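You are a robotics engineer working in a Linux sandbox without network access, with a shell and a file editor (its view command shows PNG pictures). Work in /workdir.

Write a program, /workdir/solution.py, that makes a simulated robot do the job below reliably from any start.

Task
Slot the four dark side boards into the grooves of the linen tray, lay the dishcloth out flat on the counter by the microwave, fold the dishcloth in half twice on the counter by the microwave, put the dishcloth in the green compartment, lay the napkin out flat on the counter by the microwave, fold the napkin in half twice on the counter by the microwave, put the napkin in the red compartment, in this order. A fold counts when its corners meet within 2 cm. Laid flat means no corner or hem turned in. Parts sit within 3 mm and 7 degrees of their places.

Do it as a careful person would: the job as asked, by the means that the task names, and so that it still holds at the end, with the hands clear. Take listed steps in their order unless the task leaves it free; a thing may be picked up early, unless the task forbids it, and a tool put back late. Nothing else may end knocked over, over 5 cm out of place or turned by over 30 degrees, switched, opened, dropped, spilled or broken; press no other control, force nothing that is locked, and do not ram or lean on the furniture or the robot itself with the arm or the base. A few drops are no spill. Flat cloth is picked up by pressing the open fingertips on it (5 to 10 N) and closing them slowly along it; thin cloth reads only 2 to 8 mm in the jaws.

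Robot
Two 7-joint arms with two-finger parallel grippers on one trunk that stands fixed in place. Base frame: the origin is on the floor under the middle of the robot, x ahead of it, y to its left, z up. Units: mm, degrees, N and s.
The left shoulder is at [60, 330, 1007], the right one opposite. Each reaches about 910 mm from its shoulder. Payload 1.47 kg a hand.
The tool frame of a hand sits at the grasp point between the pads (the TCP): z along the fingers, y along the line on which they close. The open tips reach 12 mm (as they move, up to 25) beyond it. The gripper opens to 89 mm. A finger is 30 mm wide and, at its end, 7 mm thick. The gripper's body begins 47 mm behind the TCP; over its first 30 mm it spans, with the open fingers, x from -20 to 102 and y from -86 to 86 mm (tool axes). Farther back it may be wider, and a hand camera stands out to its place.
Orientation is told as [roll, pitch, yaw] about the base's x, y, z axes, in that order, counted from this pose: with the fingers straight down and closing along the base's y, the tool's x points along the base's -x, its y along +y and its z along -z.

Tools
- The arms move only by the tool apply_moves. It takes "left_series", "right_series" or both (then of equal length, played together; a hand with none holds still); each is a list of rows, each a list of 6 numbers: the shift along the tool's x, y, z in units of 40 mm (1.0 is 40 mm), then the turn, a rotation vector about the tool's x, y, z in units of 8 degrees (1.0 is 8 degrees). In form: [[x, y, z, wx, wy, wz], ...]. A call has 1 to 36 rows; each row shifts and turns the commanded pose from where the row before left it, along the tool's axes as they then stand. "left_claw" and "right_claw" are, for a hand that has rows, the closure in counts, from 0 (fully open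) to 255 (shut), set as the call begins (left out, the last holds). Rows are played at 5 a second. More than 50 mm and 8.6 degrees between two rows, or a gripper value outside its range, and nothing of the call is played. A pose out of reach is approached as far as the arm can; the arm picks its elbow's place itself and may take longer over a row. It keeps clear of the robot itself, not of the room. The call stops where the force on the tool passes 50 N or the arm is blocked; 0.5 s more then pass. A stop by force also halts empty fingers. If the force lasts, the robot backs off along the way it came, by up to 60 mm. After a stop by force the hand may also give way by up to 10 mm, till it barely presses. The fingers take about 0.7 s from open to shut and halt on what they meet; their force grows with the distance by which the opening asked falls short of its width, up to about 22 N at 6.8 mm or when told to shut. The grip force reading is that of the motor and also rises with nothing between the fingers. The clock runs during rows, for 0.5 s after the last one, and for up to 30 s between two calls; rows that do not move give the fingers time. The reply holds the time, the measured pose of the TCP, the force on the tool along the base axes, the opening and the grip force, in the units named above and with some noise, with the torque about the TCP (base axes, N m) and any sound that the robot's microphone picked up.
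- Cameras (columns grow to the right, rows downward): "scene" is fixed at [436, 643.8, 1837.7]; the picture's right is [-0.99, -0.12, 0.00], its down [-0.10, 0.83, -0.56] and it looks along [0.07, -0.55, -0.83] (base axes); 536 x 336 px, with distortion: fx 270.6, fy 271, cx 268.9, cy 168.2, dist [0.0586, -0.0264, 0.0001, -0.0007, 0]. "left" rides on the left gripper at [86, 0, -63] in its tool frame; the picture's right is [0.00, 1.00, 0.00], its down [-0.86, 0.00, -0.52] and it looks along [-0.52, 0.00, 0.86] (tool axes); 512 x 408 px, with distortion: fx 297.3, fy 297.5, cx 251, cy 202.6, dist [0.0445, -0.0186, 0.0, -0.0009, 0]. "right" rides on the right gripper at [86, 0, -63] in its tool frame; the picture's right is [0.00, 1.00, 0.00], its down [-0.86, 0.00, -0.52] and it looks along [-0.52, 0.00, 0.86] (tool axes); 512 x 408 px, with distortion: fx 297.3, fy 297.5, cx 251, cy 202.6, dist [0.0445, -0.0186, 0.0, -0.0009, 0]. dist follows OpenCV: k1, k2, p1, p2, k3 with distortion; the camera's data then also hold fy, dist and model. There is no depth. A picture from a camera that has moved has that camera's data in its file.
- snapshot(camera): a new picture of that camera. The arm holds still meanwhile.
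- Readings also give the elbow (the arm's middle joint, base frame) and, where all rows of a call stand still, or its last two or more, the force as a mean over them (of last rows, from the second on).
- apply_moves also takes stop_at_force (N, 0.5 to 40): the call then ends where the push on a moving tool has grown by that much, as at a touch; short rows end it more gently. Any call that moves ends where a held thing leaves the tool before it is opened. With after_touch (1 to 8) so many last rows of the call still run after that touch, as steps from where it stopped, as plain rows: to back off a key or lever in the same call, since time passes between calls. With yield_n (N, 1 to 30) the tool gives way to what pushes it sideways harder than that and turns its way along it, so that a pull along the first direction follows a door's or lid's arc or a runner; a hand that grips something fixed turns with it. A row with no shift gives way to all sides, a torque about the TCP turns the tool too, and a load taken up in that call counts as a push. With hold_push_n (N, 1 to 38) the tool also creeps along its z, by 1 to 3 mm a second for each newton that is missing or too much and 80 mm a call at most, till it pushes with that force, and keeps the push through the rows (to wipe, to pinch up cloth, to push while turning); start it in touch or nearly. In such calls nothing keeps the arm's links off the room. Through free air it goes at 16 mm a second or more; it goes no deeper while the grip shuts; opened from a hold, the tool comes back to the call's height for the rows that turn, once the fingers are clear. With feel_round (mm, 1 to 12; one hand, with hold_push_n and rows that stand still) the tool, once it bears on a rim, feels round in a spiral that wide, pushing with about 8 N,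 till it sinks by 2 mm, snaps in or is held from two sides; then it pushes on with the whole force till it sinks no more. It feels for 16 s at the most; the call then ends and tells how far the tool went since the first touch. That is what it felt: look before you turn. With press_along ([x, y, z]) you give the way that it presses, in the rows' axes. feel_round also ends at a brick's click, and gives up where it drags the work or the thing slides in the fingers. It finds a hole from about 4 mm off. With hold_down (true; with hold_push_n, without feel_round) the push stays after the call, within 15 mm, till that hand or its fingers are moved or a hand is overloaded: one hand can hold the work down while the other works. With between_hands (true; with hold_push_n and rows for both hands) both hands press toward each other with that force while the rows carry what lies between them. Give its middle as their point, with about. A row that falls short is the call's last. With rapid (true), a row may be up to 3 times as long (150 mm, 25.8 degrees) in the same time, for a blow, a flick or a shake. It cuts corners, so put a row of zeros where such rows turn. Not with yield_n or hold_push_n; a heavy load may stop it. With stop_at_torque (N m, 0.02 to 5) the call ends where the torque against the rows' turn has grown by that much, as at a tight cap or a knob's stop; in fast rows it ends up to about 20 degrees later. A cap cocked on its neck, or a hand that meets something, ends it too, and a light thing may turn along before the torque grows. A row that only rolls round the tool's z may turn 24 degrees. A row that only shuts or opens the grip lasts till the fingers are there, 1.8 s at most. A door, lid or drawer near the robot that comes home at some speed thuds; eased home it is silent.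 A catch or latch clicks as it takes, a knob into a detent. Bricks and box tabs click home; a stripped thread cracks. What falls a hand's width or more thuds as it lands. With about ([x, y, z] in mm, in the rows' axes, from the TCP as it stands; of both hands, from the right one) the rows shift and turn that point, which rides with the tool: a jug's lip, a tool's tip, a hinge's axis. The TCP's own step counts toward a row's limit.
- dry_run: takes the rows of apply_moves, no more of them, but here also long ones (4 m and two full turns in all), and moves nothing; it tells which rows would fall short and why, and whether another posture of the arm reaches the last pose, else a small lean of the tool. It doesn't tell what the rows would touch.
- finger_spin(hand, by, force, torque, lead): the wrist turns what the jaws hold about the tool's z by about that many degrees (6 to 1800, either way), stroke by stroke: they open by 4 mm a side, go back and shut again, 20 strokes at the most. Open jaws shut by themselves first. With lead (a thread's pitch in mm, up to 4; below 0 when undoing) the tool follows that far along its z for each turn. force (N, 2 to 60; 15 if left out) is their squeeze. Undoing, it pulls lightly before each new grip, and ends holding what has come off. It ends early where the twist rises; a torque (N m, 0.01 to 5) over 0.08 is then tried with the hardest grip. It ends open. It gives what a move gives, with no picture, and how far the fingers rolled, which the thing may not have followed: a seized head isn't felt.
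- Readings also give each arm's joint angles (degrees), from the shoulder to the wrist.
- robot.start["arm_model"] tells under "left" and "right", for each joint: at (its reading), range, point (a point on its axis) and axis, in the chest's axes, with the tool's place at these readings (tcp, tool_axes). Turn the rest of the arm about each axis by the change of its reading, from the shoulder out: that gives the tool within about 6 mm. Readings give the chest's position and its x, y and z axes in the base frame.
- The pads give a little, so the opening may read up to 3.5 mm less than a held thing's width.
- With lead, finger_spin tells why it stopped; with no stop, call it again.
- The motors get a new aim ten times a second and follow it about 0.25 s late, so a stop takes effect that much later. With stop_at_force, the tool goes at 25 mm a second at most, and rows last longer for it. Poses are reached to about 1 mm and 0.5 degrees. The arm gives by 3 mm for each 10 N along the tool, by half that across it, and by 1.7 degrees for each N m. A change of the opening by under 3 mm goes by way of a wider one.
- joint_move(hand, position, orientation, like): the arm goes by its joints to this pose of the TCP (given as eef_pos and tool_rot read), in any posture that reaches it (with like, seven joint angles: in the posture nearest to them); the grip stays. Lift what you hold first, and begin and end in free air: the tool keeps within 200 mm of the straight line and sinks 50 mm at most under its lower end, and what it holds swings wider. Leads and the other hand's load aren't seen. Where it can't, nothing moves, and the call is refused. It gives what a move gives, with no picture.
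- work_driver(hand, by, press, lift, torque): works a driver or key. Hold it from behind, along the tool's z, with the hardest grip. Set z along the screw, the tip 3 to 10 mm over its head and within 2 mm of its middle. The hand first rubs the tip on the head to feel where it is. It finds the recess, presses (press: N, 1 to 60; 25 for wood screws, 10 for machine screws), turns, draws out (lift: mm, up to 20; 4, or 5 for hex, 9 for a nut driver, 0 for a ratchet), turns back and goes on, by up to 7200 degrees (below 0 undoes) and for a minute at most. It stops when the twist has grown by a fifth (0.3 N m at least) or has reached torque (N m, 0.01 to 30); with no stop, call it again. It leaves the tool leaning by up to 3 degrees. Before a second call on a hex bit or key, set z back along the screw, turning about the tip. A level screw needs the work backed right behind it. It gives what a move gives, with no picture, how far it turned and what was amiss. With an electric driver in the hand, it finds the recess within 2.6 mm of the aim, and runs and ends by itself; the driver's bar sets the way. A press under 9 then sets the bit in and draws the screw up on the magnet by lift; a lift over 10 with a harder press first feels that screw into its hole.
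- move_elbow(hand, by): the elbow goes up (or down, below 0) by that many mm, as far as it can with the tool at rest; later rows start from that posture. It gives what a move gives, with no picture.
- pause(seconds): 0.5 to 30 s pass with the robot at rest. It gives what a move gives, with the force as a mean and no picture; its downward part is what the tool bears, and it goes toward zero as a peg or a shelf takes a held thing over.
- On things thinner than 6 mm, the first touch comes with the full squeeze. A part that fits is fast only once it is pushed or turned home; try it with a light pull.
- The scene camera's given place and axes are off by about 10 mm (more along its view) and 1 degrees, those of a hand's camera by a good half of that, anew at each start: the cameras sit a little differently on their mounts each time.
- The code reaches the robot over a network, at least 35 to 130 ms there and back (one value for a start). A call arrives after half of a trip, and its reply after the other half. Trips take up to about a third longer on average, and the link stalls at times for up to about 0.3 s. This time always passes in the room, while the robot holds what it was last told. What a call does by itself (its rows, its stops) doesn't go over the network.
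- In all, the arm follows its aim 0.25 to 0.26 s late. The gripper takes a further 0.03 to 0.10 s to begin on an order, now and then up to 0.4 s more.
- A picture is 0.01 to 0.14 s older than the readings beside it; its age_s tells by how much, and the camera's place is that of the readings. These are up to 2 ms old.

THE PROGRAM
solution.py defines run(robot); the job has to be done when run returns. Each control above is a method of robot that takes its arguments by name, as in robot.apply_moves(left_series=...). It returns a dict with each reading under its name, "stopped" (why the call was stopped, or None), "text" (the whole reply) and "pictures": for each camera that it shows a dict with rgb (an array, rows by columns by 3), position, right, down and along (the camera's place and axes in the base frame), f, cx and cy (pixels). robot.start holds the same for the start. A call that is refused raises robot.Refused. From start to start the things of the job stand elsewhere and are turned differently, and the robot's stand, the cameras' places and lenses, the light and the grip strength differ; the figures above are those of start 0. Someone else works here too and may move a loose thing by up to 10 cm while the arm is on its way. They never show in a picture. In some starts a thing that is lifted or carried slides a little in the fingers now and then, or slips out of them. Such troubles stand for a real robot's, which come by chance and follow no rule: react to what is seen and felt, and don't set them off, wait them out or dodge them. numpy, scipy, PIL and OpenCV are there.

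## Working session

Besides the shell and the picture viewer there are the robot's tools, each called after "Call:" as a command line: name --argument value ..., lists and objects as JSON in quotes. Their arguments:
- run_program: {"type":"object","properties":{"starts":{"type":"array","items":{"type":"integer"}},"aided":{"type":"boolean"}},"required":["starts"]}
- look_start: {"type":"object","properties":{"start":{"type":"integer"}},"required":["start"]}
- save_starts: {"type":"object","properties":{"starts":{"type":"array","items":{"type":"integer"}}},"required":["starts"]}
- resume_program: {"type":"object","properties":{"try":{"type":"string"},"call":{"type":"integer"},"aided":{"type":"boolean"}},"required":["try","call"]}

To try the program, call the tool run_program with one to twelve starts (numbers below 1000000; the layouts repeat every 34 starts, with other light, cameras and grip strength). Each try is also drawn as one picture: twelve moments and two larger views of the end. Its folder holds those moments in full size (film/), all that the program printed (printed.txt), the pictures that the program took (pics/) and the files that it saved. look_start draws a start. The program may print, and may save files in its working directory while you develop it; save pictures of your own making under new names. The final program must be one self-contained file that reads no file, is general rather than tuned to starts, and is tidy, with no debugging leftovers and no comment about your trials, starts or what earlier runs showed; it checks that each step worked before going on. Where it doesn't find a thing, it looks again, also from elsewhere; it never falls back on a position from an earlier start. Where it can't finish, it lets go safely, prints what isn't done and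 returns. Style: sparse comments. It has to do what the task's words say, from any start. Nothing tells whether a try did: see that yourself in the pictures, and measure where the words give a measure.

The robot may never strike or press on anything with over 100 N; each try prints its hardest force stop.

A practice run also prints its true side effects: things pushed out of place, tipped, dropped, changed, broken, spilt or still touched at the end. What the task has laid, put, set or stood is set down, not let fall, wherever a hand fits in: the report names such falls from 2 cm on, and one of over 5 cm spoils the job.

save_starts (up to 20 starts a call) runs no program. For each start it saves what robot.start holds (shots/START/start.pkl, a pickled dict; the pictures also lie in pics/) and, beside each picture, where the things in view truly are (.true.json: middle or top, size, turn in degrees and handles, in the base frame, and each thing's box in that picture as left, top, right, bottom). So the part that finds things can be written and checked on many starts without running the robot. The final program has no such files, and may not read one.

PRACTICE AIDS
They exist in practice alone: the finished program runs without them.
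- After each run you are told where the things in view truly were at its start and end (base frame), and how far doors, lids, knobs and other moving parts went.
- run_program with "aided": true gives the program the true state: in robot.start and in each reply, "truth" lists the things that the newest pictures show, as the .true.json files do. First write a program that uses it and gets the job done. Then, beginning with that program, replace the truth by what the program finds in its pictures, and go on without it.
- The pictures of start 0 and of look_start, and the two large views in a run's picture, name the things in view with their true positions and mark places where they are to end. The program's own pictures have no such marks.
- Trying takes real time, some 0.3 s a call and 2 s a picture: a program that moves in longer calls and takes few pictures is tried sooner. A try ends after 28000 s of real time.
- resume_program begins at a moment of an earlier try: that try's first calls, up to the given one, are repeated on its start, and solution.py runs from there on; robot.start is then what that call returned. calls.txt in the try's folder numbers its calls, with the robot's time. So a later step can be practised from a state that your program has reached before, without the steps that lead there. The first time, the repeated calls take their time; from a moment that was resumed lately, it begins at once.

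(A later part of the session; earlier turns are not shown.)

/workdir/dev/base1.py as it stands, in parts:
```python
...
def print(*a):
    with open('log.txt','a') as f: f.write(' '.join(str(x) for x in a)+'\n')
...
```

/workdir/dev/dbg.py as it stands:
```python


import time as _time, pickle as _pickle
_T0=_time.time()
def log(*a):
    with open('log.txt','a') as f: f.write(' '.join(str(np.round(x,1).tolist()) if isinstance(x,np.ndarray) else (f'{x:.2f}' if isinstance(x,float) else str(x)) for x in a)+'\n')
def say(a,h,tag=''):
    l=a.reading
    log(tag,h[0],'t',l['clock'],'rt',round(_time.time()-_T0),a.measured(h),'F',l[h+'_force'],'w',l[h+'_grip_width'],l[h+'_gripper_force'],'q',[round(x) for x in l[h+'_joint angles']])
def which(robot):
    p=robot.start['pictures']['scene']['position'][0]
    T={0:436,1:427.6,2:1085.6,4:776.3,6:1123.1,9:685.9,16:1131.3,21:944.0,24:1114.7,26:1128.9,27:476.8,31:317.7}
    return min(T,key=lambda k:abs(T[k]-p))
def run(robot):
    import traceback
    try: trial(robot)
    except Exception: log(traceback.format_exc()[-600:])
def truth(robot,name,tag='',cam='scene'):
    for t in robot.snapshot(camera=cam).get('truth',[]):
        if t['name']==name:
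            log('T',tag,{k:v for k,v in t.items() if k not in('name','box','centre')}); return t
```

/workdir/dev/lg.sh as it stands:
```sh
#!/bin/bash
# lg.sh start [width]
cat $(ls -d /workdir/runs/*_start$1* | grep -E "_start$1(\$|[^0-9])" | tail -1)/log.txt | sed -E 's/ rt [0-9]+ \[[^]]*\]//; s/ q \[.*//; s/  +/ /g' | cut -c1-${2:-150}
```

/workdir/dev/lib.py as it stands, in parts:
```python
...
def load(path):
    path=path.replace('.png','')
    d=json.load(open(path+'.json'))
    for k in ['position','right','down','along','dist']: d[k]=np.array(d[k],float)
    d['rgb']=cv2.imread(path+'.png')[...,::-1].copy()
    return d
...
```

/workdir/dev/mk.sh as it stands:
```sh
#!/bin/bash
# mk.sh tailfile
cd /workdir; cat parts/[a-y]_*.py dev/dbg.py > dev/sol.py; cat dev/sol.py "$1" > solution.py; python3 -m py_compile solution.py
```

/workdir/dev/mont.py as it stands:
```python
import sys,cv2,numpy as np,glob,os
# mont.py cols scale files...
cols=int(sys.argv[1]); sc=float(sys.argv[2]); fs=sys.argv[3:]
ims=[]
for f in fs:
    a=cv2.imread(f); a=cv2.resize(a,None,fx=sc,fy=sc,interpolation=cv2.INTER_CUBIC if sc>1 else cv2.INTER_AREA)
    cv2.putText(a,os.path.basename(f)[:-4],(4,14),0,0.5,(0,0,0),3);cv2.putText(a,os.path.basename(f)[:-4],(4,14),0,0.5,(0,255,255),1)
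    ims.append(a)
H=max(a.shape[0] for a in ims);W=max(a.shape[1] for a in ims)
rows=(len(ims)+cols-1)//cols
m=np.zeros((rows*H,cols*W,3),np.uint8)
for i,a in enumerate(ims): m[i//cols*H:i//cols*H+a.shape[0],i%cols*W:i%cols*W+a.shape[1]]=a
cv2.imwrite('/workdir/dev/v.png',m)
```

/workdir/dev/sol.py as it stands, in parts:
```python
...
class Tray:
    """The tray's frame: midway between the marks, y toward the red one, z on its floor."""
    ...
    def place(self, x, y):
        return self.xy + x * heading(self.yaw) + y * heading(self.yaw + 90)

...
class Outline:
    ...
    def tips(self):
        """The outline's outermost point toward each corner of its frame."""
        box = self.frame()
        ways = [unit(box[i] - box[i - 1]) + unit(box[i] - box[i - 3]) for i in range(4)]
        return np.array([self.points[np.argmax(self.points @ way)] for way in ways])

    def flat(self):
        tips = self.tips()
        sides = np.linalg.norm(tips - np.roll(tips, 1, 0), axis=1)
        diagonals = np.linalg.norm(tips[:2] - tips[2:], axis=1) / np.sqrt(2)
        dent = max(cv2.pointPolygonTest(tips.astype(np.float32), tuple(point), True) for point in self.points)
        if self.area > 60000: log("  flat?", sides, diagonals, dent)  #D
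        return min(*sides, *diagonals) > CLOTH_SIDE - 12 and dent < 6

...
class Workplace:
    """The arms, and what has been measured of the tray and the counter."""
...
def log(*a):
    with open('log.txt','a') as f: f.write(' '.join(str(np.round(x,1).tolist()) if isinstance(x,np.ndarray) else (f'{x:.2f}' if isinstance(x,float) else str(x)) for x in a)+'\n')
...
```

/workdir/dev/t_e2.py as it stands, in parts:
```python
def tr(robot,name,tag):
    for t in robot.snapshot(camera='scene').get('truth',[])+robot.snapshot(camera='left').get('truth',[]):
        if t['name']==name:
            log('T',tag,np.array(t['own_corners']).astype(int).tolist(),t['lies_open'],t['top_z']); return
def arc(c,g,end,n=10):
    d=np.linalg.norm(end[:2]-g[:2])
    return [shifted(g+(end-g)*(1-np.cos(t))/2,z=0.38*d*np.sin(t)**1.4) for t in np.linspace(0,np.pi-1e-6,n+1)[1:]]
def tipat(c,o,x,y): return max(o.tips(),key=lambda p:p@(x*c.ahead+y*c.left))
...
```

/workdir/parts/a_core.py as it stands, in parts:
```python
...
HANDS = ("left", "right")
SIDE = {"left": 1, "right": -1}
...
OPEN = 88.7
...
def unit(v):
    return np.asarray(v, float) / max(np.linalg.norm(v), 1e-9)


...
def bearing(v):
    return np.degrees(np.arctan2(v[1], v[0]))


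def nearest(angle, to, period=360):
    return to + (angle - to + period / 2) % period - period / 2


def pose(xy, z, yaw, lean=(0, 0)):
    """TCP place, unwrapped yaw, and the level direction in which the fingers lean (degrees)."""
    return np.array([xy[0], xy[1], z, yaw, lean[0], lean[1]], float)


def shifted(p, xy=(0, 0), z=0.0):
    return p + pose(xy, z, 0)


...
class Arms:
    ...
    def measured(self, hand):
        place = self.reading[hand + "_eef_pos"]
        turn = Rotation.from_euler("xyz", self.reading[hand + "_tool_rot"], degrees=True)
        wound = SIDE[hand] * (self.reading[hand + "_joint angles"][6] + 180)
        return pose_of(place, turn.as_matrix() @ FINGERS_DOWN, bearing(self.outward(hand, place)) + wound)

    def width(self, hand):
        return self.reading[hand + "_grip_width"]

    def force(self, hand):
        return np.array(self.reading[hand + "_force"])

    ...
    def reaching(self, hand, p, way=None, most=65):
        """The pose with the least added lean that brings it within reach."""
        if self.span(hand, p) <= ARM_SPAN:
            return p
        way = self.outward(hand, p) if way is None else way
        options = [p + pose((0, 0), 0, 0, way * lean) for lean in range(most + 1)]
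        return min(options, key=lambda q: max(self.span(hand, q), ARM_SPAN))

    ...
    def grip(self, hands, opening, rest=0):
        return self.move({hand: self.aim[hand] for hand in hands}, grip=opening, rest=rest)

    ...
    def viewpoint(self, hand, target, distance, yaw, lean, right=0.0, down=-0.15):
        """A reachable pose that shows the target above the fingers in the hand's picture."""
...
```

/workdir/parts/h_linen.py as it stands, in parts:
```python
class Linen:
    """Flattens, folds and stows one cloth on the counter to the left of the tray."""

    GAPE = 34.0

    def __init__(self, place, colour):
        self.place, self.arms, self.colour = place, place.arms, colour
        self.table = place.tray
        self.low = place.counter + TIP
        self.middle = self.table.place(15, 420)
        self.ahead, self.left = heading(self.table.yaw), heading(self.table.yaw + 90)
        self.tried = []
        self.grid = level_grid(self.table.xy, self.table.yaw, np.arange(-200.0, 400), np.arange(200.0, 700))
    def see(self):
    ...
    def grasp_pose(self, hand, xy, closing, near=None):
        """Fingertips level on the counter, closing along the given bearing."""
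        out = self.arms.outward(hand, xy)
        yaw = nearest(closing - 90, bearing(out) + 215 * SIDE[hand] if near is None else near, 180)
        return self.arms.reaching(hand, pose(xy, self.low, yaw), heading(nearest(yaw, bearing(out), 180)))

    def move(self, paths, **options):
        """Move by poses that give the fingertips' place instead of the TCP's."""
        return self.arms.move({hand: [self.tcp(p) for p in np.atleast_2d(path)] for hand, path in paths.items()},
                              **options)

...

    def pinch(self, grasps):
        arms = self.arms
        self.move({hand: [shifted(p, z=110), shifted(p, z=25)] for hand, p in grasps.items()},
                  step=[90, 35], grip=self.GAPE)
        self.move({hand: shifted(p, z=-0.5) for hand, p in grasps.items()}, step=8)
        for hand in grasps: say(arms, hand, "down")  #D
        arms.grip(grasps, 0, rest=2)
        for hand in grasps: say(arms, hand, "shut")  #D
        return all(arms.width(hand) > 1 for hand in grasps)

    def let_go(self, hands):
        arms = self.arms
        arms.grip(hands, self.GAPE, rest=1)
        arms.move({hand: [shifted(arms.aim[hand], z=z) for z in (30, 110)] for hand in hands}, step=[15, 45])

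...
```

View /workdir/dev/v.png

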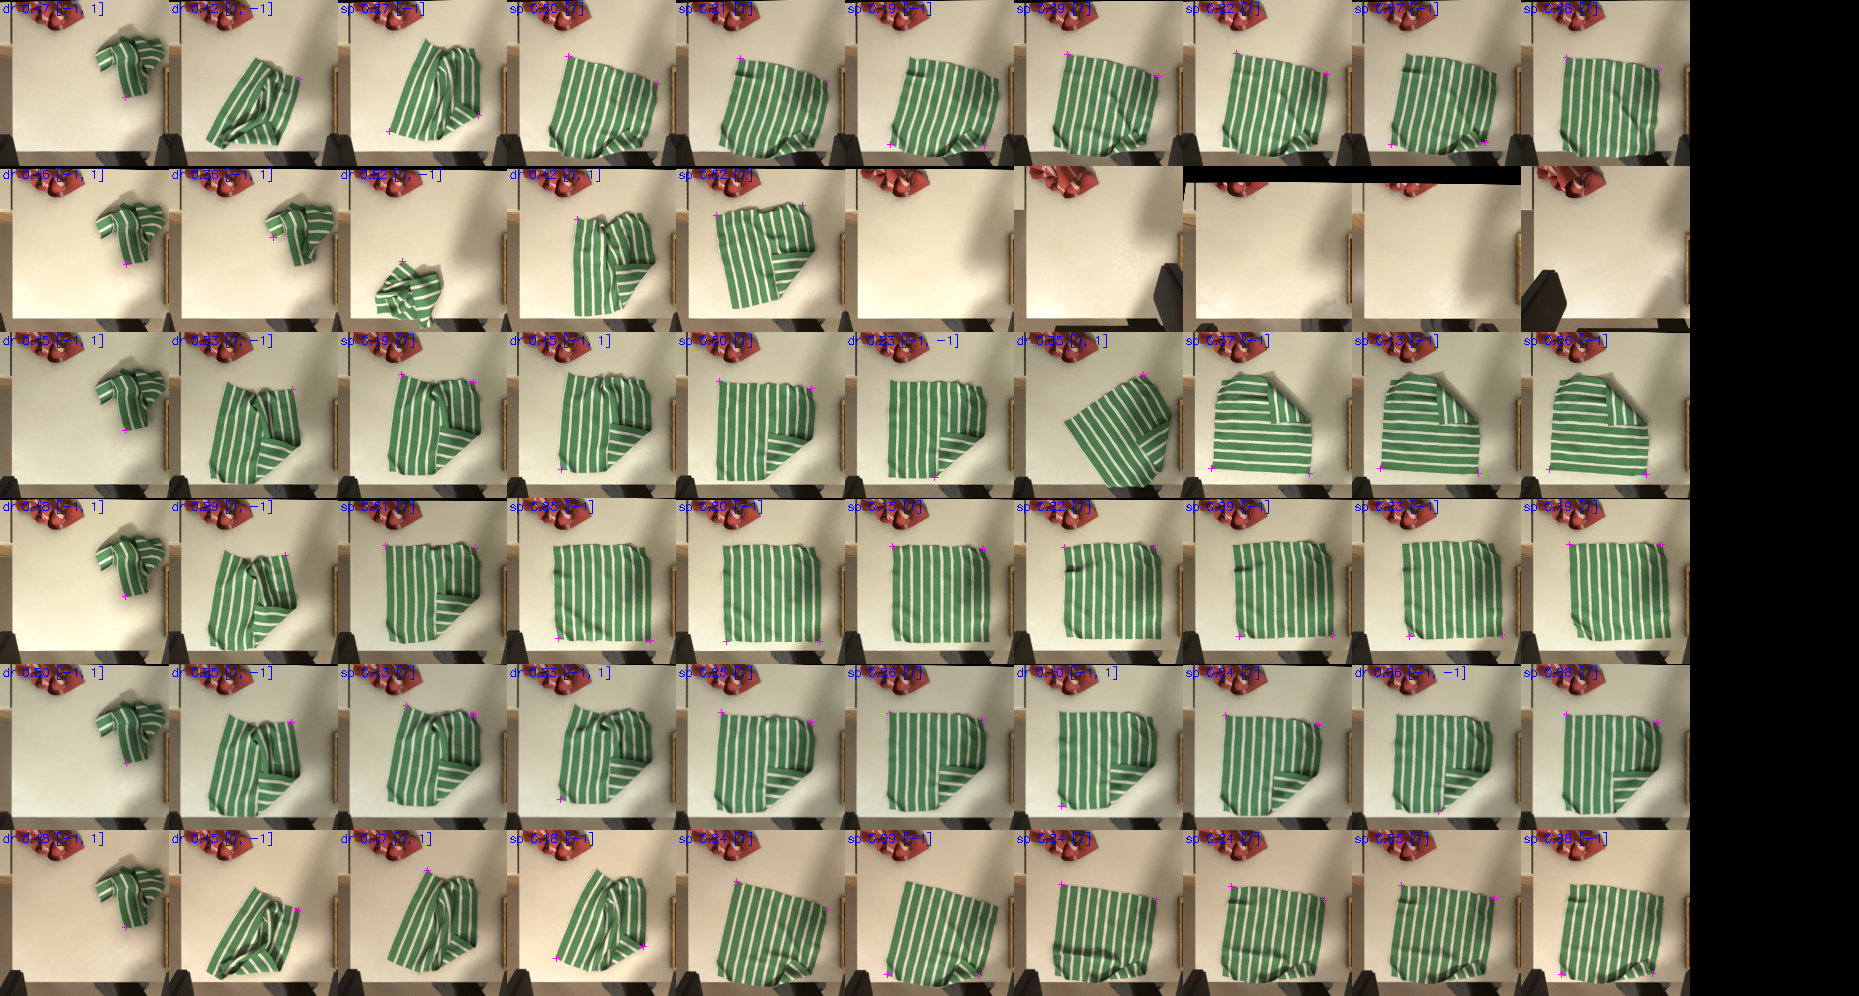

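```bash
cd /workdir && cat > dev/pin.py <<'E'
import sys,re,glob,pickle
for s in sys.argv[2].split(','):
    d=f'/workdir/runs/{sys.argv[1]}_start{s}'; out=[]; D={}
    for l in open(d+'/log.txt'):
        m=re.match(r'(down|shut) (.) t (\S+) rt \d+ (\[.*?\]) F (\[.*?\]) w (\S+) (\S+)',l)
        if not m: continue
        p,F=eval(m[4]),eval(m[5])
        if m[1]=='down': D[m[2]]=(F[2],(p[4]**2+p[5]**2)**.5)
        else: out.append('%s%d:%.0f/%.0f=%.1f'%(m[2],D[m[2]][1],D[m[2]][0],F[2],float(m[6])))
    print(s,'%.1f'%pickle.load(open(d+'/cal.pkl','rb'))[1]['z'],' '.join(out))
E
python3 dev/pin.py 013 0,1,2,4,6,9;  python3 dev/mont.py 3 1.1 $(ls runs/013_start{0,4}/pics/*scene.png | grep -v 000_ | head -6)
```

```text
0 926.6 l0:3/5=1.5 l0:2/3=2.4 l0:3/4=3.7 r0:4/5=2.5 l0:2/2=0.1 r0:2/2=2.1 l0:3/2=0.0 r0:4/2=2.0 l0:2/3=2.5 r0:4/7=2.3 l0:4/3=0.0 r0:3/3=2.5 l0:3/3=0.1 r1:4/5=2.0 l0:1/2=2.5 r0:5/6=2.5 l0:2/2=0.0 r7:4/4=2.4
1 927.0 l0:3/3=0.0 l0:7/8=4.1 l0:2/3=2.2 l0:0/2=1.3 l0:2/4=1.4 r26:0/2=2.5
2 925.8 l0:3/4=2.4 l0:4/4=2.4 l0:1/2=0.2 r17:3/3=2.1 l0:6/6=1.9 l0:3/3=0.1 r13:3/2=3.2 l0:3/3=2.0 l0:2/2=2.3 l0:7/7=0.0 r0:4/4=2.9 l0:7/5=0.0 r0:2/3=2.4 l0:4/2=0.0 r0:3/2=2.2
4 925.9 l0:5/5=3.2 l0:3/3=2.3 l0:3/4=1.3 r16:3/3=2.6 l0:4/4=1.8 r0:4/2=0.0 l0:4/5=2.0 r0:2/3=0.0 l0:4/4=0.0 r15:1/3=2.5 l0:5/4=0.0 r15:1/-0=2.6 l0:6/5=2.1 r0:2/2=0.1 l0:4/6=3.8 r0:2/3=0.3 l0:3/4=0.2 r16:2/2=2.0
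6 926.3 l0:4/4=2.5 l0:2/2=3.2 l0:3/1=0.3 r17:3/3=2.5 l0:3/2=2.1 l0:0/-0=0.1 r13:4/5=2.6 l0:2/2=0.1 r14:3/3=2.8 l0:4/3=2.1 l0:1/2=0.2 r12:4/4=2.4 l0:1/0=0.0 l0:3/2=0.1 r13:4/4=2.5
9 927.2 l0:3/4=3.5 l0:0/0=2.2 l0:1/0=0.0 l0:0/0=1.8 r0:2/4=4.8 l0:1/0=0.0 r0:2/3=3.7 l0:2/-0=2.1 r0:5/7=2.3 l0:3/2=0.1 r5:0/2=2.0 l0:2/1=0.0 r5:2/3=1.9 l0:3/2=1.0 r6:4/3=2.0 l0:-1/0=1.8 r0:4/5=2.3
```

View /workdir/dev/v.png

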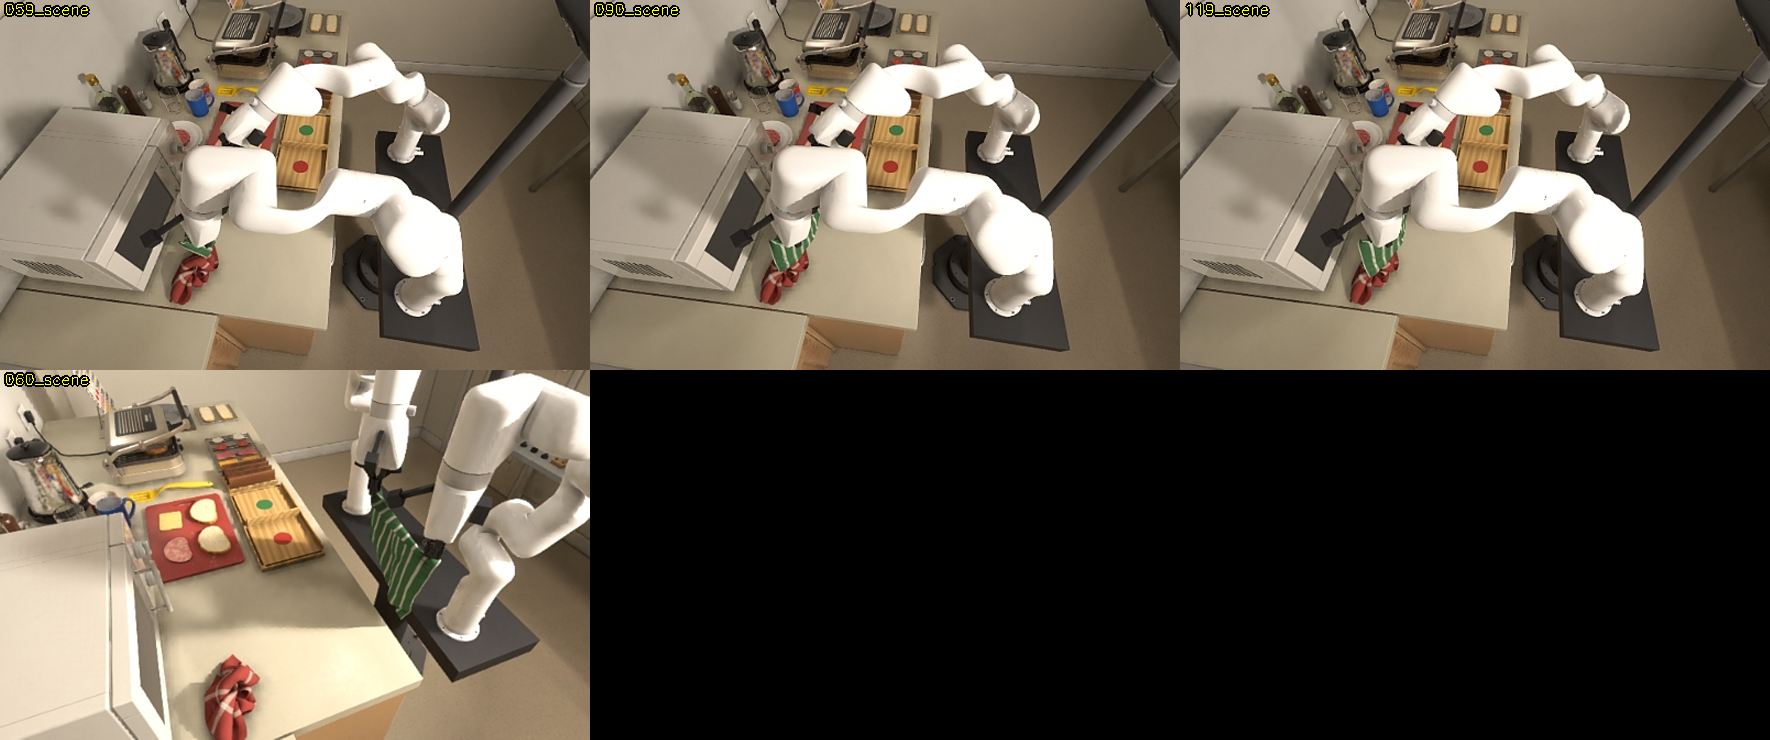

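```bash
cd /workdir && python3 - <<'E'
s=open('parts/h_linen.py').read()
a=s.index("    def pinch(self"); b=s.index("    def let_go")
s=s[:a]+'''    def pinch(self, grasps):
        """Press the open fingertips on the cloth and close them along it."""
        arms = self.arms
        self.move({hand: [shifted(p, z=110), shifted(p, z=25)] for hand, p in grasps.items()},
                  step=[90, 35], grip=self.GAPE)
        self.move({hand: shifted(p, z=-1.5) for hand, p in grasps.items()}, step=8)
        arms.move({hand: shifted(arms.aim[hand], z=0.3 * (arms.force(hand)[2] - self.PRESS)) for hand in grasps})
        for hand in grasps: say(arms, hand, "down")  #D
        for opening in np.linspace(self.GAPE, 0, self.STEPS + 1)[1:]:
            arms.grip(grasps, opening)
        for hand in grasps: say(arms, hand, "shut")  #D
        return all(arms.width(hand) > 1 for hand in grasps)

'''+s[b:]
s=s.replace("    GAPE = 34.0\n","    GAPE, PRESS, STEPS = 34.0, 8.0, 1\n")
open('parts/h_linen.py','w').write(s)
E
cat > dev/res.sh <<'E'
#!/bin/bash
# res.sh tail rundir : build with the calibration of that run inlined
cd /workdir; python3 - "$2" > /tmp/cal.py <<'P'
import pickle,sys
m,T=pickle.load(open('runs/'+sys.argv[1]+'/cal.pkl','rb'))
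print('''def resumed(robot):
    w=Workplace(robot); w.arms.mount={h:np.array(v) for h,v in %r.items()}; w.tray=Tray(%f,%f,%f,%f); w.counter=w.tray.z-16
    _pickle.dump((w.arms.mount,vars(w.tray)),open('cal.pkl','wb'))
    return w
_Arms=Arms
class Arms(_Arms):
    def __init__(s,robot):
        robot.start.setdefault('pictures',{})
        for h in HANDS: robot.start['pictures'][h]=robot.snapshot(camera=h)['pictures'][h]
        robot.start.setdefault('arm_model',{h:{'point':[[60,330*SIDE[h],0]]} for h in HANDS})
        _Arms.__init__(s,robot)
'''%({h:v.tolist() for h,v in m.items()},*T['xy'],T['z'],T['yaw']))
P
cat /tmp/cal.py "$1" > /tmp/tail.py; dev/mk.sh /tmp/tail.py
E
chmod +x dev/res.sh
sed -n '/^def tr(/,/^def fold1/p' dev/t_e2.py | head -n -1 >> dev/dbg.py
cat > dev/t_e3.py <<'E'
def trial(robot):
    w=resumed(robot); a=w.arms; c=Linen(w,'green')
    for cfg in [('y',44,30,16,8,1),('y',34,24,16,8,1),('y',44,30,16,3,1),('x',44,30,16,8,1),('b',34,30,0,8,1),('b',34,30,0,8,5),('b',48,38,0,8,1),
                ('a',34,0,30,8,1),('a',44,0,36,8,1),('y',26,20,14,8,1),('y',26,20,14,8,4),('y',44,30,5,8,1),('x',40,10,16,8,1),('b',40,12,0,8,1)]:
        d,c.GAPE,i1,i2,c.PRESS,c.STEPS=cfg
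        o=c.see(); G={}; tips=[]
        for h in HANDS:
            s=SIDE[h]; p=tipat(c,o,-1,s); tips.append(p); ex=unit(tipat(c,o,1,s)-p); ey=unit(tipat(c,o,-1,-s)-p)
            u,v={'y':(ey,ex),'x':(ex,ey),'b':(unit(ex+ey),0*ex),'a':(unit(ex-ey),unit(ex+ey))}[d]
            G[h]=c.grasp_pose(h,p+i1*u+i2*v,bearing(u),s*200)
        ok=c.pinch(G); r=[a.width(h) for h in HANDS]
        if ok:
            c.move({h:shifted(G[h],z=30) for h in HANDS},step=15)
            u=unit(G['left'][:2]-G['right'][:2]); d0=np.linalg.norm(G['left'][:2]-G['right'][:2])
            st=c.move({h:shifted(G[h],15*SIDE[h]*u,30) for h in HANDS},step=1.5,stop_at_force=3)
            r+=['d0',round(d0),'pull',round(np.linalg.norm(a.measured('left')[:2]-a.measured('right')[:2])-d0,1),a.force('left')[1],[a.width(h) for h in HANDS],(st or '')[20:60]]
            a.move({h:shifted(a.aim[h],z=-27) for h in HANDS},step=15)
        log('R',cfg,round(np.linalg.norm(tips[0]-tips[1])),*r); c.let_go(HANDS)
E
dev/res.sh dev/t_e3.py 013_start4; grep -n "" runs/013_start4/calls.txt | sed -n '44,58p' | cut -d: -f2 | tr '\n' ';'; python3 -c "
import pickle;print(pickle.load(open('shots/0/start.pkl','rb'))['arm_model']['left']['point'][0])"
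```

```text
44 59.6 s snapshot;45 62.2 s apply_moves;46 63.6 s apply_moves;47 66.0 s apply_moves;48 69.6 s apply_moves;49 69.7 s snapshot;50 74.7 s apply_moves;51 77.8 s apply_moves;52 79.2 s apply_moves;53 81.4 s apply_moves;54 81.5 s snapshot;55 84.0 s apply_moves;56 85.3 s apply_moves;57 87.7 s apply_moves;58 89.1 s apply_moves;[60.0, 330.0, 0.0]
```

Call:
resume_program --try "013_start4" --call 54 --aided true

```text
start 4: the program ran to its end; ended at 322 s after 148 calls; force stops 0; side effects: none; picture: runs/014_start4/film.png
truly, at the start (base frame, mm): side board middle [505.0, -383.0, 942.0], turned 2.0 degrees; side board middle [507.0, -417.0, 942.0], turned 2.0 degrees; side board middle [508.0, -451.0, 942.0], turned 2.0 degrees; side board middle [509.0, -485.0, 942.0], turned 2.0 degrees; dishcloth middle [631.0, 150.0, 929.0], its own corners [[591.0, 243.0, 929.0], [698.0, 179.0, 911.0], [693.0, 146.0, 920.0], [516.0, 171.0, 911.0]], 26% lying open; counter by the microwave top [630.0, 250.0, 910.0], turned -90.0 degrees; green compartment top [502.0, -242.0, 926.0], turned -90.0 degrees; napkin middle [775.0, 393.0, 933.0], its own corners [[786.0, 369.0, 911.0], [751.0, 288.0, 913.0], [796.0, 324.0, 911.0], [776.0, 477.0, 911.0]], 20% lying open; red compartment top [502.0, -48.0, 926.0], turned -90.0 degrees; linen tray middle [505.0, -145.0, 933.0], turned -90.0 degrees; slotted rack middle [507.0, -434.0, 918.0], turned -88.0 degrees
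truly, at the end (base frame, mm): side board middle [505.0, -383.0, 942.0], turned 2.0 degrees; side board middle [507.0, -417.0, 942.0], turned 2.0 degrees; side board middle [508.0, -451.0, 942.0], turned 2.0 degrees; side board middle [509.0, -485.0, 942.0], turned 2.0 degrees; dishcloth middle [409.0, 301.0, 887.0], its own corners [[530.0, 436.0, 913.0], [513.0, 163.0, 912.0], [379.0, 172.0, 802.0], [361.0, 439.0, 800.0]], 61% lying open; counter by the microwave top [630.0, 250.0, 910.0], turned -90.0 degrees; green compartment top [502.0, -242.0, 926.0], turned -90.0 degrees; napkin middle [775.0, 393.0, 933.0], its own corners [[786.0, 369.0, 911.0], [751.0, 288.0, 913.0], [796.0, 324.0, 911.0], [776.0, 477.0, 911.0]], 20% lying open; red compartment top [502.0, -48.0, 926.0], turned -90.0 degrees; linen tray middle [505.0, -145.0, 933.0], turned -90.0 degrees
truly, parts that move: left cabinet drawer slides from 0 (shut) to 475 (open) mm: 0 at the start, 0 to 0 on the way, 0 at the end; microwave power dial turns from 0 (shut) to 180 (open) degrees: 180 at the start, 180 to 180 on the way, 180 at the end; middle cabinet drawer slides from 0 (shut) to 475 (open) mm: 0 at the start, 0 to 0 on the way, 0 at the end; microwave timer dial turns from 0 (shut) to 300 (open) degrees: 0 at the start, 0 to 0 on the way, 0 at the end; microwave door turns from 0 (shut) to 100 (open) degrees: 0 at the start, 0 to 0 on the way, 0 at the end
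```

```bash
cd /workdir; d=$(ls -d runs/* | tail -1); echo $d; grep -E "^R|Error|line" $d/log.txt | cut -c1-170
```

```text
runs/014_start4
R ('y', 44, 30, 16, 8, 1) 265 7.10 2.70 d0 205 pull -8.80 -4.50 [5.6, 2.7] ft hand): the force on the tool changed 
R ('y', 34, 24, 16, 8, 1) 261 6.10 5.60 d0 213 pull -3.10 -4.60 [6.1, 2.4] ft hand): the force on the tool changed 
R ('y', 44, 30, 16, 3, 1) 264 2.20 2.60 d0 204 pull 1.80 -2.90 [2.2, 2.6] ft hand): the force on the tool changed 
R ('x', 44, 30, 16, 8, 1) 261 2.30 3.20 d0 230 pull 11.40 -2.00 [2.3, 3.2] ft hand): the force on the tool changed 
R ('b', 34, 30, 0, 8, 1) 276 2.60 0.10
R ('b', 34, 30, 0, 8, 5) 273 2.50 0.00
R ('b', 48, 38, 0, 8, 1) 269 2.80 1.50 d0 215 pull 30.50 -0.60 [2.8, 0.0] 
R ('a', 34, 0, 30, 8, 1) 266 0.00 2.50
R ('a', 44, 0, 36, 8, 1) 274 0.10 2.40
R ('y', 26, 20, 14, 8, 1) 266 2.40 1.70 d0 226 pull -2.50 -3.80 [2.4, 1.7] ft hand): the force on the tool changed 
R ('y', 26, 20, 14, 8, 4) 268 1.50 6.00 d0 228 pull 29.30 0.00 [1.5, 0.0] 
R ('y', 44, 30, 5, 8, 1) 274 3.20 2.50 d0 214 pull -4.80 -5.20 [2.1, 2.4] ft hand): the force on the tool changed 
R ('x', 40, 10, 16, 8, 1) 271 2.50 2.40 d0 239 pull 18.30 -2.30 [2.5, 2.4] ft hand): the force on the tool changed 
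R ('b', 40, 12, 0, 8, 1) 277 2.30 0.90
```

```bash
cd /workdir && python3 dev/mont.py 7 0.52 $(ls runs/014_start4/pics/*left.png | tail -14)
```

```text
(no output)
```

View /workdir/dev/v.png

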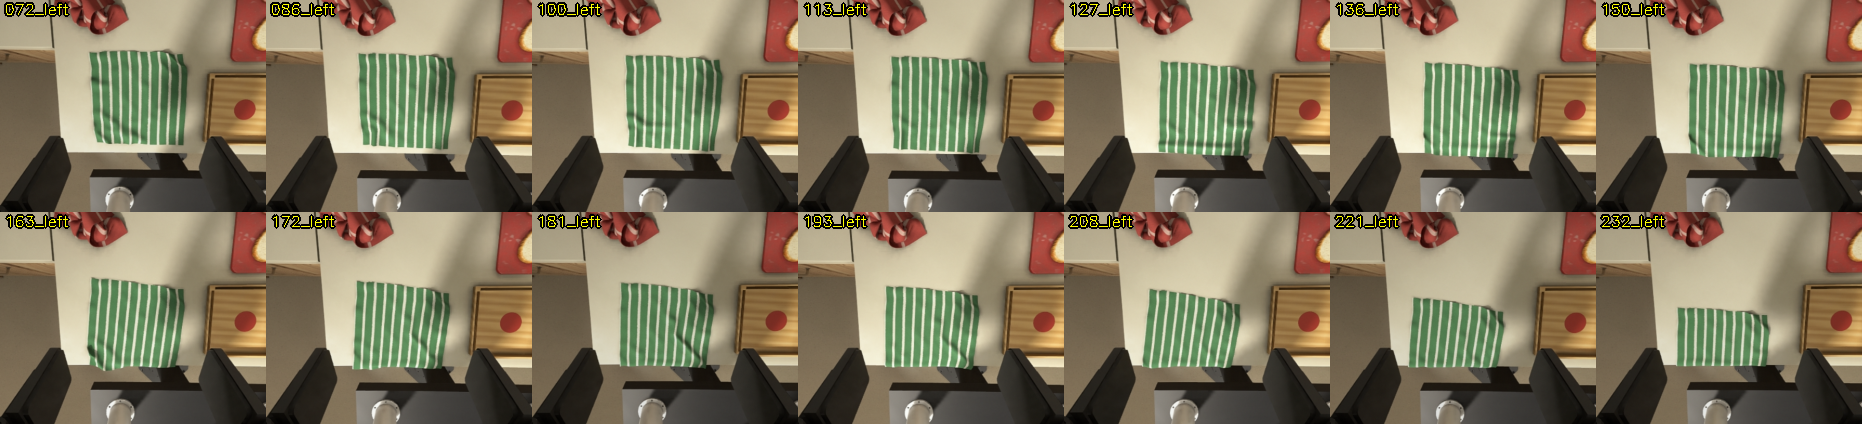

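```bash
cd /workdir && python3 - <<'E'
import cv2,numpy as np,glob
fs=['runs/014_start4/pics/072_left.png','runs/014_start4/pics/193_left.png',sorted(glob.glob('runs/013_start0/pics/*left.png'))[-3],sorted(glob.glob('runs/013_start9/pics/*left.png'))[-1]]
cv2.imwrite('dev/v.png',np.hstack([cv2.resize(cv2.imread(f)[80:330,130:385],None,fx=1.8,fy=1.8,interpolation=cv2.INTER_CUBIC) for f in fs]))
E
```

```text
(no output)
```

View /workdir/dev/v.png

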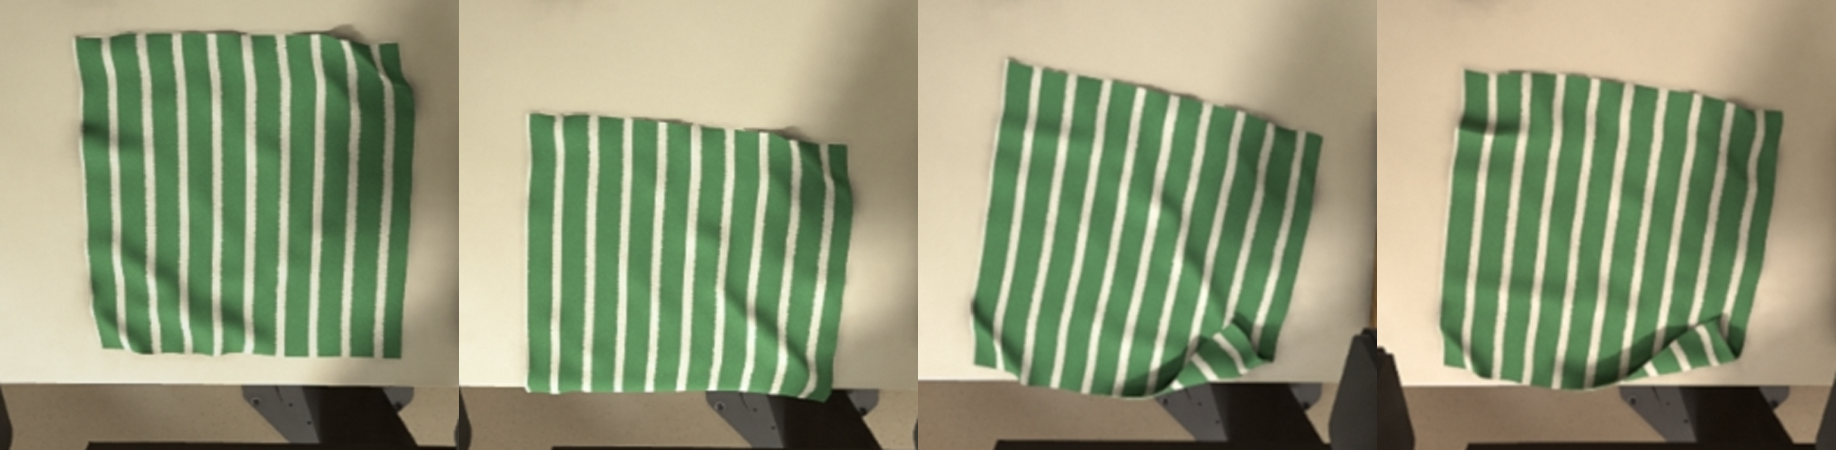

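```bash
cd /workdir && cat >> parts/h_linen.py <<'E'

    def stroke(self, xy, shift):
        """Slide the cloth under the shut fingertips of the left hand."""
        start = self.grasp_pose("left", xy, bearing(shift))
        self.move({"left": [shifted(start, z=60), shifted(start, z=15), shifted(start, z=0)]}, step=[90, 25, 6], grip=0)
        say(self.arms, "left", "stroke")  #D
        pressed = shifted(self.arms.aim["left"], z=0.3 * (self.arms.force("left")[2] - 4))
        self.arms.move({"left": [pressed, shifted(pressed, shift), shifted(pressed, shift), shifted(pressed, shift, 50)]},
                       step=[5, 8, 8, 25])
E
cat > dev/t_e4.py <<'E'
def trial(robot):
    w=resumed(robot); a=w.arms; c=Linen(w,'green')
    o=c.see(); o.flat(); tr(robot,'dishcloth','')
    for x,y in((1,-1),(-1,1),(1,1)):
        out=unit(x*c.ahead+y*c.left); c.stroke(tipat(c,o,x,y)-24*out,18*out)
        o=c.see(); o.flat(); tr(robot,'dishcloth','')
E
dev/res.sh dev/t_e4.py 013_start4
```

```text
(no output)
```

Call:
resume_program --try "013_start4" --call 54 --aided true

```text
start 4: the program ran to its end; ended at 102 s after 24 calls; force stops 0; side effects: none; picture: runs/015_start4/film.png
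truly, at the start (base frame, mm): side board middle [505.0, -383.0, 942.0], turned 2.0 degrees; side board middle [507.0, -417.0, 942.0], turned 2.0 degrees; side board middle [508.0, -451.0, 942.0], turned 2.0 degrees; side board middle [509.0, -485.0, 942.0], turned 2.0 degrees; dishcloth middle [631.0, 150.0, 929.0], its own corners [[591.0, 243.0, 929.0], [698.0, 179.0, 911.0], [693.0, 146.0, 920.0], [516.0, 171.0, 911.0]], 26% lying open; counter by the microwave top [630.0, 250.0, 910.0], turned -90.0 degrees; green compartment top [502.0, -242.0, 926.0], turned -90.0 degrees; napkin middle [775.0, 393.0, 933.0], its own corners [[786.0, 369.0, 911.0], [751.0, 288.0, 913.0], [796.0, 324.0, 911.0], [776.0, 477.0, 911.0]], 20% lying open; red compartment top [502.0, -48.0, 926.0], turned -90.0 degrees; linen tray middle [505.0, -145.0, 933.0], turned -90.0 degrees; slotted rack middle [507.0, -434.0, 918.0], turned -88.0 degrees
truly, at the end (base frame, mm): side board middle [505.0, -383.0, 942.0], turned 2.0 degrees; side board middle [507.0, -417.0, 942.0], turned 2.0 degrees; side board middle [508.0, -451.0, 942.0], turned 2.0 degrees; side board middle [509.0, -485.0, 942.0], turned 2.0 degrees; dishcloth middle [535.0, 272.0, 911.0], its own corners [[675.0, 417.0, 913.0], [676.0, 138.0, 913.0], [393.0, 128.0, 911.0], [395.0, 410.0, 911.0]], 98% lying open; counter by the microwave top [630.0, 250.0, 910.0], turned -90.0 degrees; green compartment top [502.0, -242.0, 926.0], turned -90.0 degrees; napkin middle [775.0, 393.0, 933.0], its own corners [[786.0, 369.0, 911.0], [751.0, 288.0, 913.0], [796.0, 324.0, 911.0], [776.0, 477.0, 911.0]], 20% lying open; red compartment top [502.0, -48.0, 926.0], turned -90.0 degrees; slotted rack middle [507.0, -434.0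, 918.0], turned -88.0 degrees; cheddar strip middle [457.0, -572.0, 920.0], turned -2.0 degrees; linen tray middle [505.0, -145.0, 933.0], turned -90.0 degrees; cheddar strip middle [553.0, -572.0, 920.0], turned 2.0 degrees; bread slice middle [712.0, -269.0, 928.0]; ham strip middle [457.0, -644.0, 921.0], turned -2.0 degrees; ham strip middle [553.0, -644.0, 921.0], turned 2.0 degrees
truly, parts that move: microwave timer dial turns from 0 (shut) to 300 (open) degrees: 0 at the start, 0 to 0 on the way, 0 at the end; microwave power dial turns from 0 (shut) to 180 (open) degrees: 180 at the start, 180 to 180 on the way, 180 at the end; microwave door turns from 0 (shut) to 100 (open) degrees: 0 at the start, 0 to 0 on the way, 0 at the end
```

```bash
cd /workdir; dev/lg.sh 4 | grep -v ^see; tail -1 runs/015_start4/calls.txt
```

```text
 flat? [264.1, 268.4, 260.8, 264.4] [274.6, 253.8] 2.22
T [[664, 402, 913], [662, 133, 912], [387, 115, 911], [395, 388, 911]] 0.95 923.00
stroke l t 85.40 F [-0.3, 0.3, 4.2] w 0.20 23.10
 flat? [270.3, 277.1, 271.6, 269.2] [276.7, 267.3] 2.36
T [[669, 400, 913], [677, 121, 913], [392, 109, 911], [395, 388, 911]] 0.99 919.00
stroke l t 92.00 F [-1.3, 0.3, 7.1] w 0.00 22.40
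 flat? [274.8, 277.9, 268.0, 275.4] [277.1, 270.9] 2.95
T [[664, 406, 913], [667, 130, 913], [382, 118, 911], [384, 402, 911]] 1.00 917.00
stroke l t 98.30 F [-0.7, 0.1, 3.1] w 0.10 22.20
 flat? [272.8, 277.3, 270.9, 274.8] [278.1, 269.8] 3.62
T [[675, 417, 913], [676, 138, 913], [393, 128, 911], [395, 410, 911]] 0.98 917.00
78 102.2 s snapshot
```

```bash
cd /workdir && cat > dev/t_e5.py <<'E'
def own(robot):
    for cam in ('left','right','scene'):
        for t in robot.snapshot(camera=cam).get('truth',[]):
            if t['name']==NAME: r=np.array(t['own_corners'])
    return r
def pinch2(c,G,inw):
    arms=c.arms
    c.move({h:[shifted(p,z=110),shifted(p,z=25)] for h,p in G.items()},step=[90,35],grip=c.GAPE)
    c.move({h:shifted(p,z=-1) for h,p in G.items()},step=8)
    arms.move({h:shifted(arms.aim[h],z=0.3*(arms.force(h)[2]-c.PRESS)) for h in G})
    for op in np.linspace(c.GAPE,0,4)[1:]:
        arms.move({h:shifted(arms.aim[h],inw[h]/3) for h in G},grip=op)
    log('pinch',[arms.width(h) for h in G])
def fold1(c,o,x,clo,gape,ix,iy,lean,fx,fy):
    G={};P={};inw={}; c.GAPE=gape; robot=c.arms.robot
    for h in HANDS:
        s=SIDE[h]; a,b=tipat(c,o,x,s),tipat(c,o,-x,s); u=unit(b-a)
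        G[h]=g=c.grasp_pose(h,a+ix*u-s*iy*c.left,bearing(u)+90*(clo=='y'),s*(230 if clo=='x' else 180))
        inw[h]=(-s*c.left*(fy-iy) if clo=='y' else 0*u)
        P[h]=arc(c,shifted(g,inw[h]),pose(b-fx*u-s*fy*c.left,c.low+8,g[3],-lean*u))
    pinch2(c,G,inw); c.move({h:P[h][:7] for h in HANDS},step=20,turn=8)
    q=own(robot); log('mid',q.astype(int).tolist())
    for h in HANDS:
        s=SIDE[h]; b=max(q[q[:,2]<920][:,:2],key=lambda p:p[1]*s); d=b-fx*u-s*fy*c.left-P[h][-1][:2]
        P[h]=[c.arms.reaching(h,shifted(p,d)) for p in P[h][7:]]
    c.move(P,step=15,turn=8); log('end',own(robot).astype(int).tolist(),[c.arms.width(h) for h in HANDS])
    c.let_go(HANDS)
def fold2(c,o,clo,gape,ins,l0,l1,fin,off,press):
    a=(tipat(c,o,1,-1)+tipat(c,o,-1,-1))/2+off*c.ahead; b=(tipat(c,o,1,1)+tipat(c,o,-1,1))/2+off*c.ahead; u=unit(b-a); c.GAPE=gape; c.PRESS=press
    g=pose(a+ins*u,c.low+2,nearest(bearing(u)+clo-90,220,180),l0*u); robot=c.arms.robot
    pinch2(c,{'left':g},{'left':0*u}); P=arc(c,g,pose(b-fin*u,c.low+12,g[3],-l1*u))
    c.move({'left':P[:7]},step=20,turn=8); q=own(robot); log('mid',q.astype(int).tolist())
    d=(np.sort(q[:,1])[-2:].mean()-b[1])*u
    c.move({'left':[shifted(p,d) for p in P[7:]]},step=15,turn=8); log('end',own(robot).astype(int).tolist())
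    c.let_go(['left'])
def stow(c,o,gape,off,yaw,press):
    T=c.place.tray; goal=T.place(-3,97 if c.colour=='red' else -97); c.GAPE=gape; c.PRESS=press; off=np.array(off,float)
    g=pose(o.centre+off,c.low+5,yaw); e=pose(goal+off,c.low+16+10,yaw)
    pinch2(c,{'left':g},{'left':0*off})
    c.move({'left':shifted(g,-off*2,190)},step=25); log('air',own(c.arms.robot).astype(int).tolist())
    c.move({'left':[shifted(e,-off*2,170),shifted(e,-off*2,110),e]},step=25)
    c.let_go(['left'])
    c.arms.move({'left':c.arms.viewpoint('left',np.r_[goal,926],330,180,(20,-10))},grip=OPEN)
NAME='dishcloth'
def trial(robot):
    w=resumed(robot); a=w.arms; c=Linen(w,'green'); c.PRESS=6; o=c.see()
    if V[0]: fold1(c,o,*V[0]); o=c.see(); tr(robot,NAME,'f1')
    if V[1]: fold2(c,o,*V[1]); o=c.see(); tr(robot,NAME,'f2')
    if V[2]: stow(c,o,*V[2]); tr(robot,NAME,'stow')
E
cat > dev/var.sh <<'E'
#!/bin/bash
cd /workdir; (cat $1; echo "V=$3") > /tmp/var.py; dev/res.sh /tmp/var.py $2
E
chmod +x dev/var.sh; sed -n 70,73p runs/015_start4/calls.txt; dev/var.sh dev/t_e5.py 013_start4 "[(-1,'x',40,10,18,0,20,18),(0,44,28,0,0,28,0,8),(60,(0,0),180,8)]"
```

```text
70 95.7 s snapshot
71 95.9 s snapshot
72 96.0 s snapshot
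73 98.3 s apply_moves
```

Call:
resume_program --try "015_start4" --call 72 --aided true

```text
start 4: the program ran to its end; ended at 176 s after 60 calls; force stops 0; side effects: none; picture: runs/016_start4/film.png
truly, at the start (base frame, mm): side board middle [505.0, -383.0, 942.0], turned 2.0 degrees; side board middle [507.0, -417.0, 942.0], turned 2.0 degrees; side board middle [508.0, -451.0, 942.0], turned 2.0 degrees; side board middle [509.0, -485.0, 942.0], turned 2.0 degrees; dishcloth middle [631.0, 150.0, 929.0], its own corners [[591.0, 243.0, 929.0], [698.0, 179.0, 911.0], [693.0, 146.0, 920.0], [516.0, 171.0, 911.0]], 26% lying open; counter by the microwave top [630.0, 250.0, 910.0], turned -90.0 degrees; green compartment top [502.0, -242.0, 926.0], turned -90.0 degrees; napkin middle [775.0, 393.0, 933.0], its own corners [[786.0, 369.0, 911.0], [751.0, 288.0, 913.0], [796.0, 324.0, 911.0], [776.0, 477.0, 911.0]], 20% lying open; red compartment top [502.0, -48.0, 926.0], turned -90.0 degrees; linen tray middle [505.0, -145.0, 933.0], turned -90.0 degrees; slotted rack middle [507.0, -434.0, 918.0], turned -88.0 degrees
truly, at the end (base frame, mm): side board middle [505.0, -383.0, 942.0], turned 2.0 degrees; side board middle [507.0, -417.0, 942.0], turned 2.0 degrees; side board middle [508.0, -451.0, 942.0], turned 2.0 degrees; side board middle [509.0, -485.0, 942.0], turned 2.0 degrees; dishcloth middle [526.0, -220.0, 941.0], its own corners [[592.0, -119.0, 960.0], [558.0, -243.0, 949.0], [443.0, -226.0, 936.0], [542.0, -128.0, 972.0]], 30% lying open; counter by the microwave top [630.0, 250.0, 910.0], turned -90.0 degrees; green compartment top [502.0, -242.0, 926.0], turned -90.0 degrees; napkin middle [775.0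, 393.0, 933.0], its own corners [[786.0, 369.0, 911.0], [751.0, 288.0, 913.0], [796.0, 324.0, 911.0], [776.0, 477.0, 911.0]], 20% lying open; red compartment top [502.0, -48.0, 926.0], turned -90.0 degrees; linen tray middle [505.0, -145.0, 933.0], turned -90.0 degrees; slotted rack middle [507.0, -434.0, 918.0], turned -88.0 degrees; cheddar strip middle [457.0, -572.0, 920.0], turned -2.0 degrees; cheddar strip middle [553.0, -572.0, 920.0], turned 2.0 degrees; bread slice middle [712.0, -269.0, 928.0]; bread slice middle [710.0, -113.0, 928.0]; ham strip middle [457.0, -644.0, 921.0], turned -2.0 degrees
truly, parts that move: microwave timer dial turns from 0 (shut) to 300 (open) degrees: 0 at the start, 0 to 0 on the way, 0 at the end; microwave power dial turns from 0 (shut) to 180 (open) degrees: 180 at the start, 180 to 180 on the way, 180 at the end; microwave door turns from 0 (shut) to 100 (open) degrees: 0 at the start, 0 to 0 on the way, 0 at the end
```

```bash
cd /workdir; dev/lg.sh 4 | grep -v ^see; dev/var.sh dev/t_e5.py 013_start4 "[(1,'y',32,10,20,45,10,35),(90,44,12,30,35,12,0,8),(44,(-38,38),225,8)]"
```

```text
pinch [3.3, 2.8]
mid [[649, 407, 913], [649, 130, 913], [596, 130, 983], [589, 398, 986]]
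end [[650, 406, 913], [650, 129, 912], [628, 135, 918], [627, 405, 920]] [2.5, 2.8]
T f1 [[650, 406, 913], [649, 128, 912], [620, 133, 916], [612, 407, 915]] 0.47 931.00
pinch [5.0]
mid [[645, 399, 913], [655, 243, 911], [618, 309, 987], [607, 398, 915]]
end [[646, 401, 913], [642, 257, 913], [617, 352, 933], [607, 400, 915]]
T f2 [[646, 401, 913], [646, 256, 913], [621, 362, 941], [606, 400, 916]] 0.27 947.00
pinch [3.4]
air [[633, 395, 913], [632, 350, 1027], [539, 358, 1048], [598, 390, 915]]
T stow [[592, -119, 960], [558, -243, 949], [443, -226, 936], [542, -128, 972]] 0.30 982.00
```

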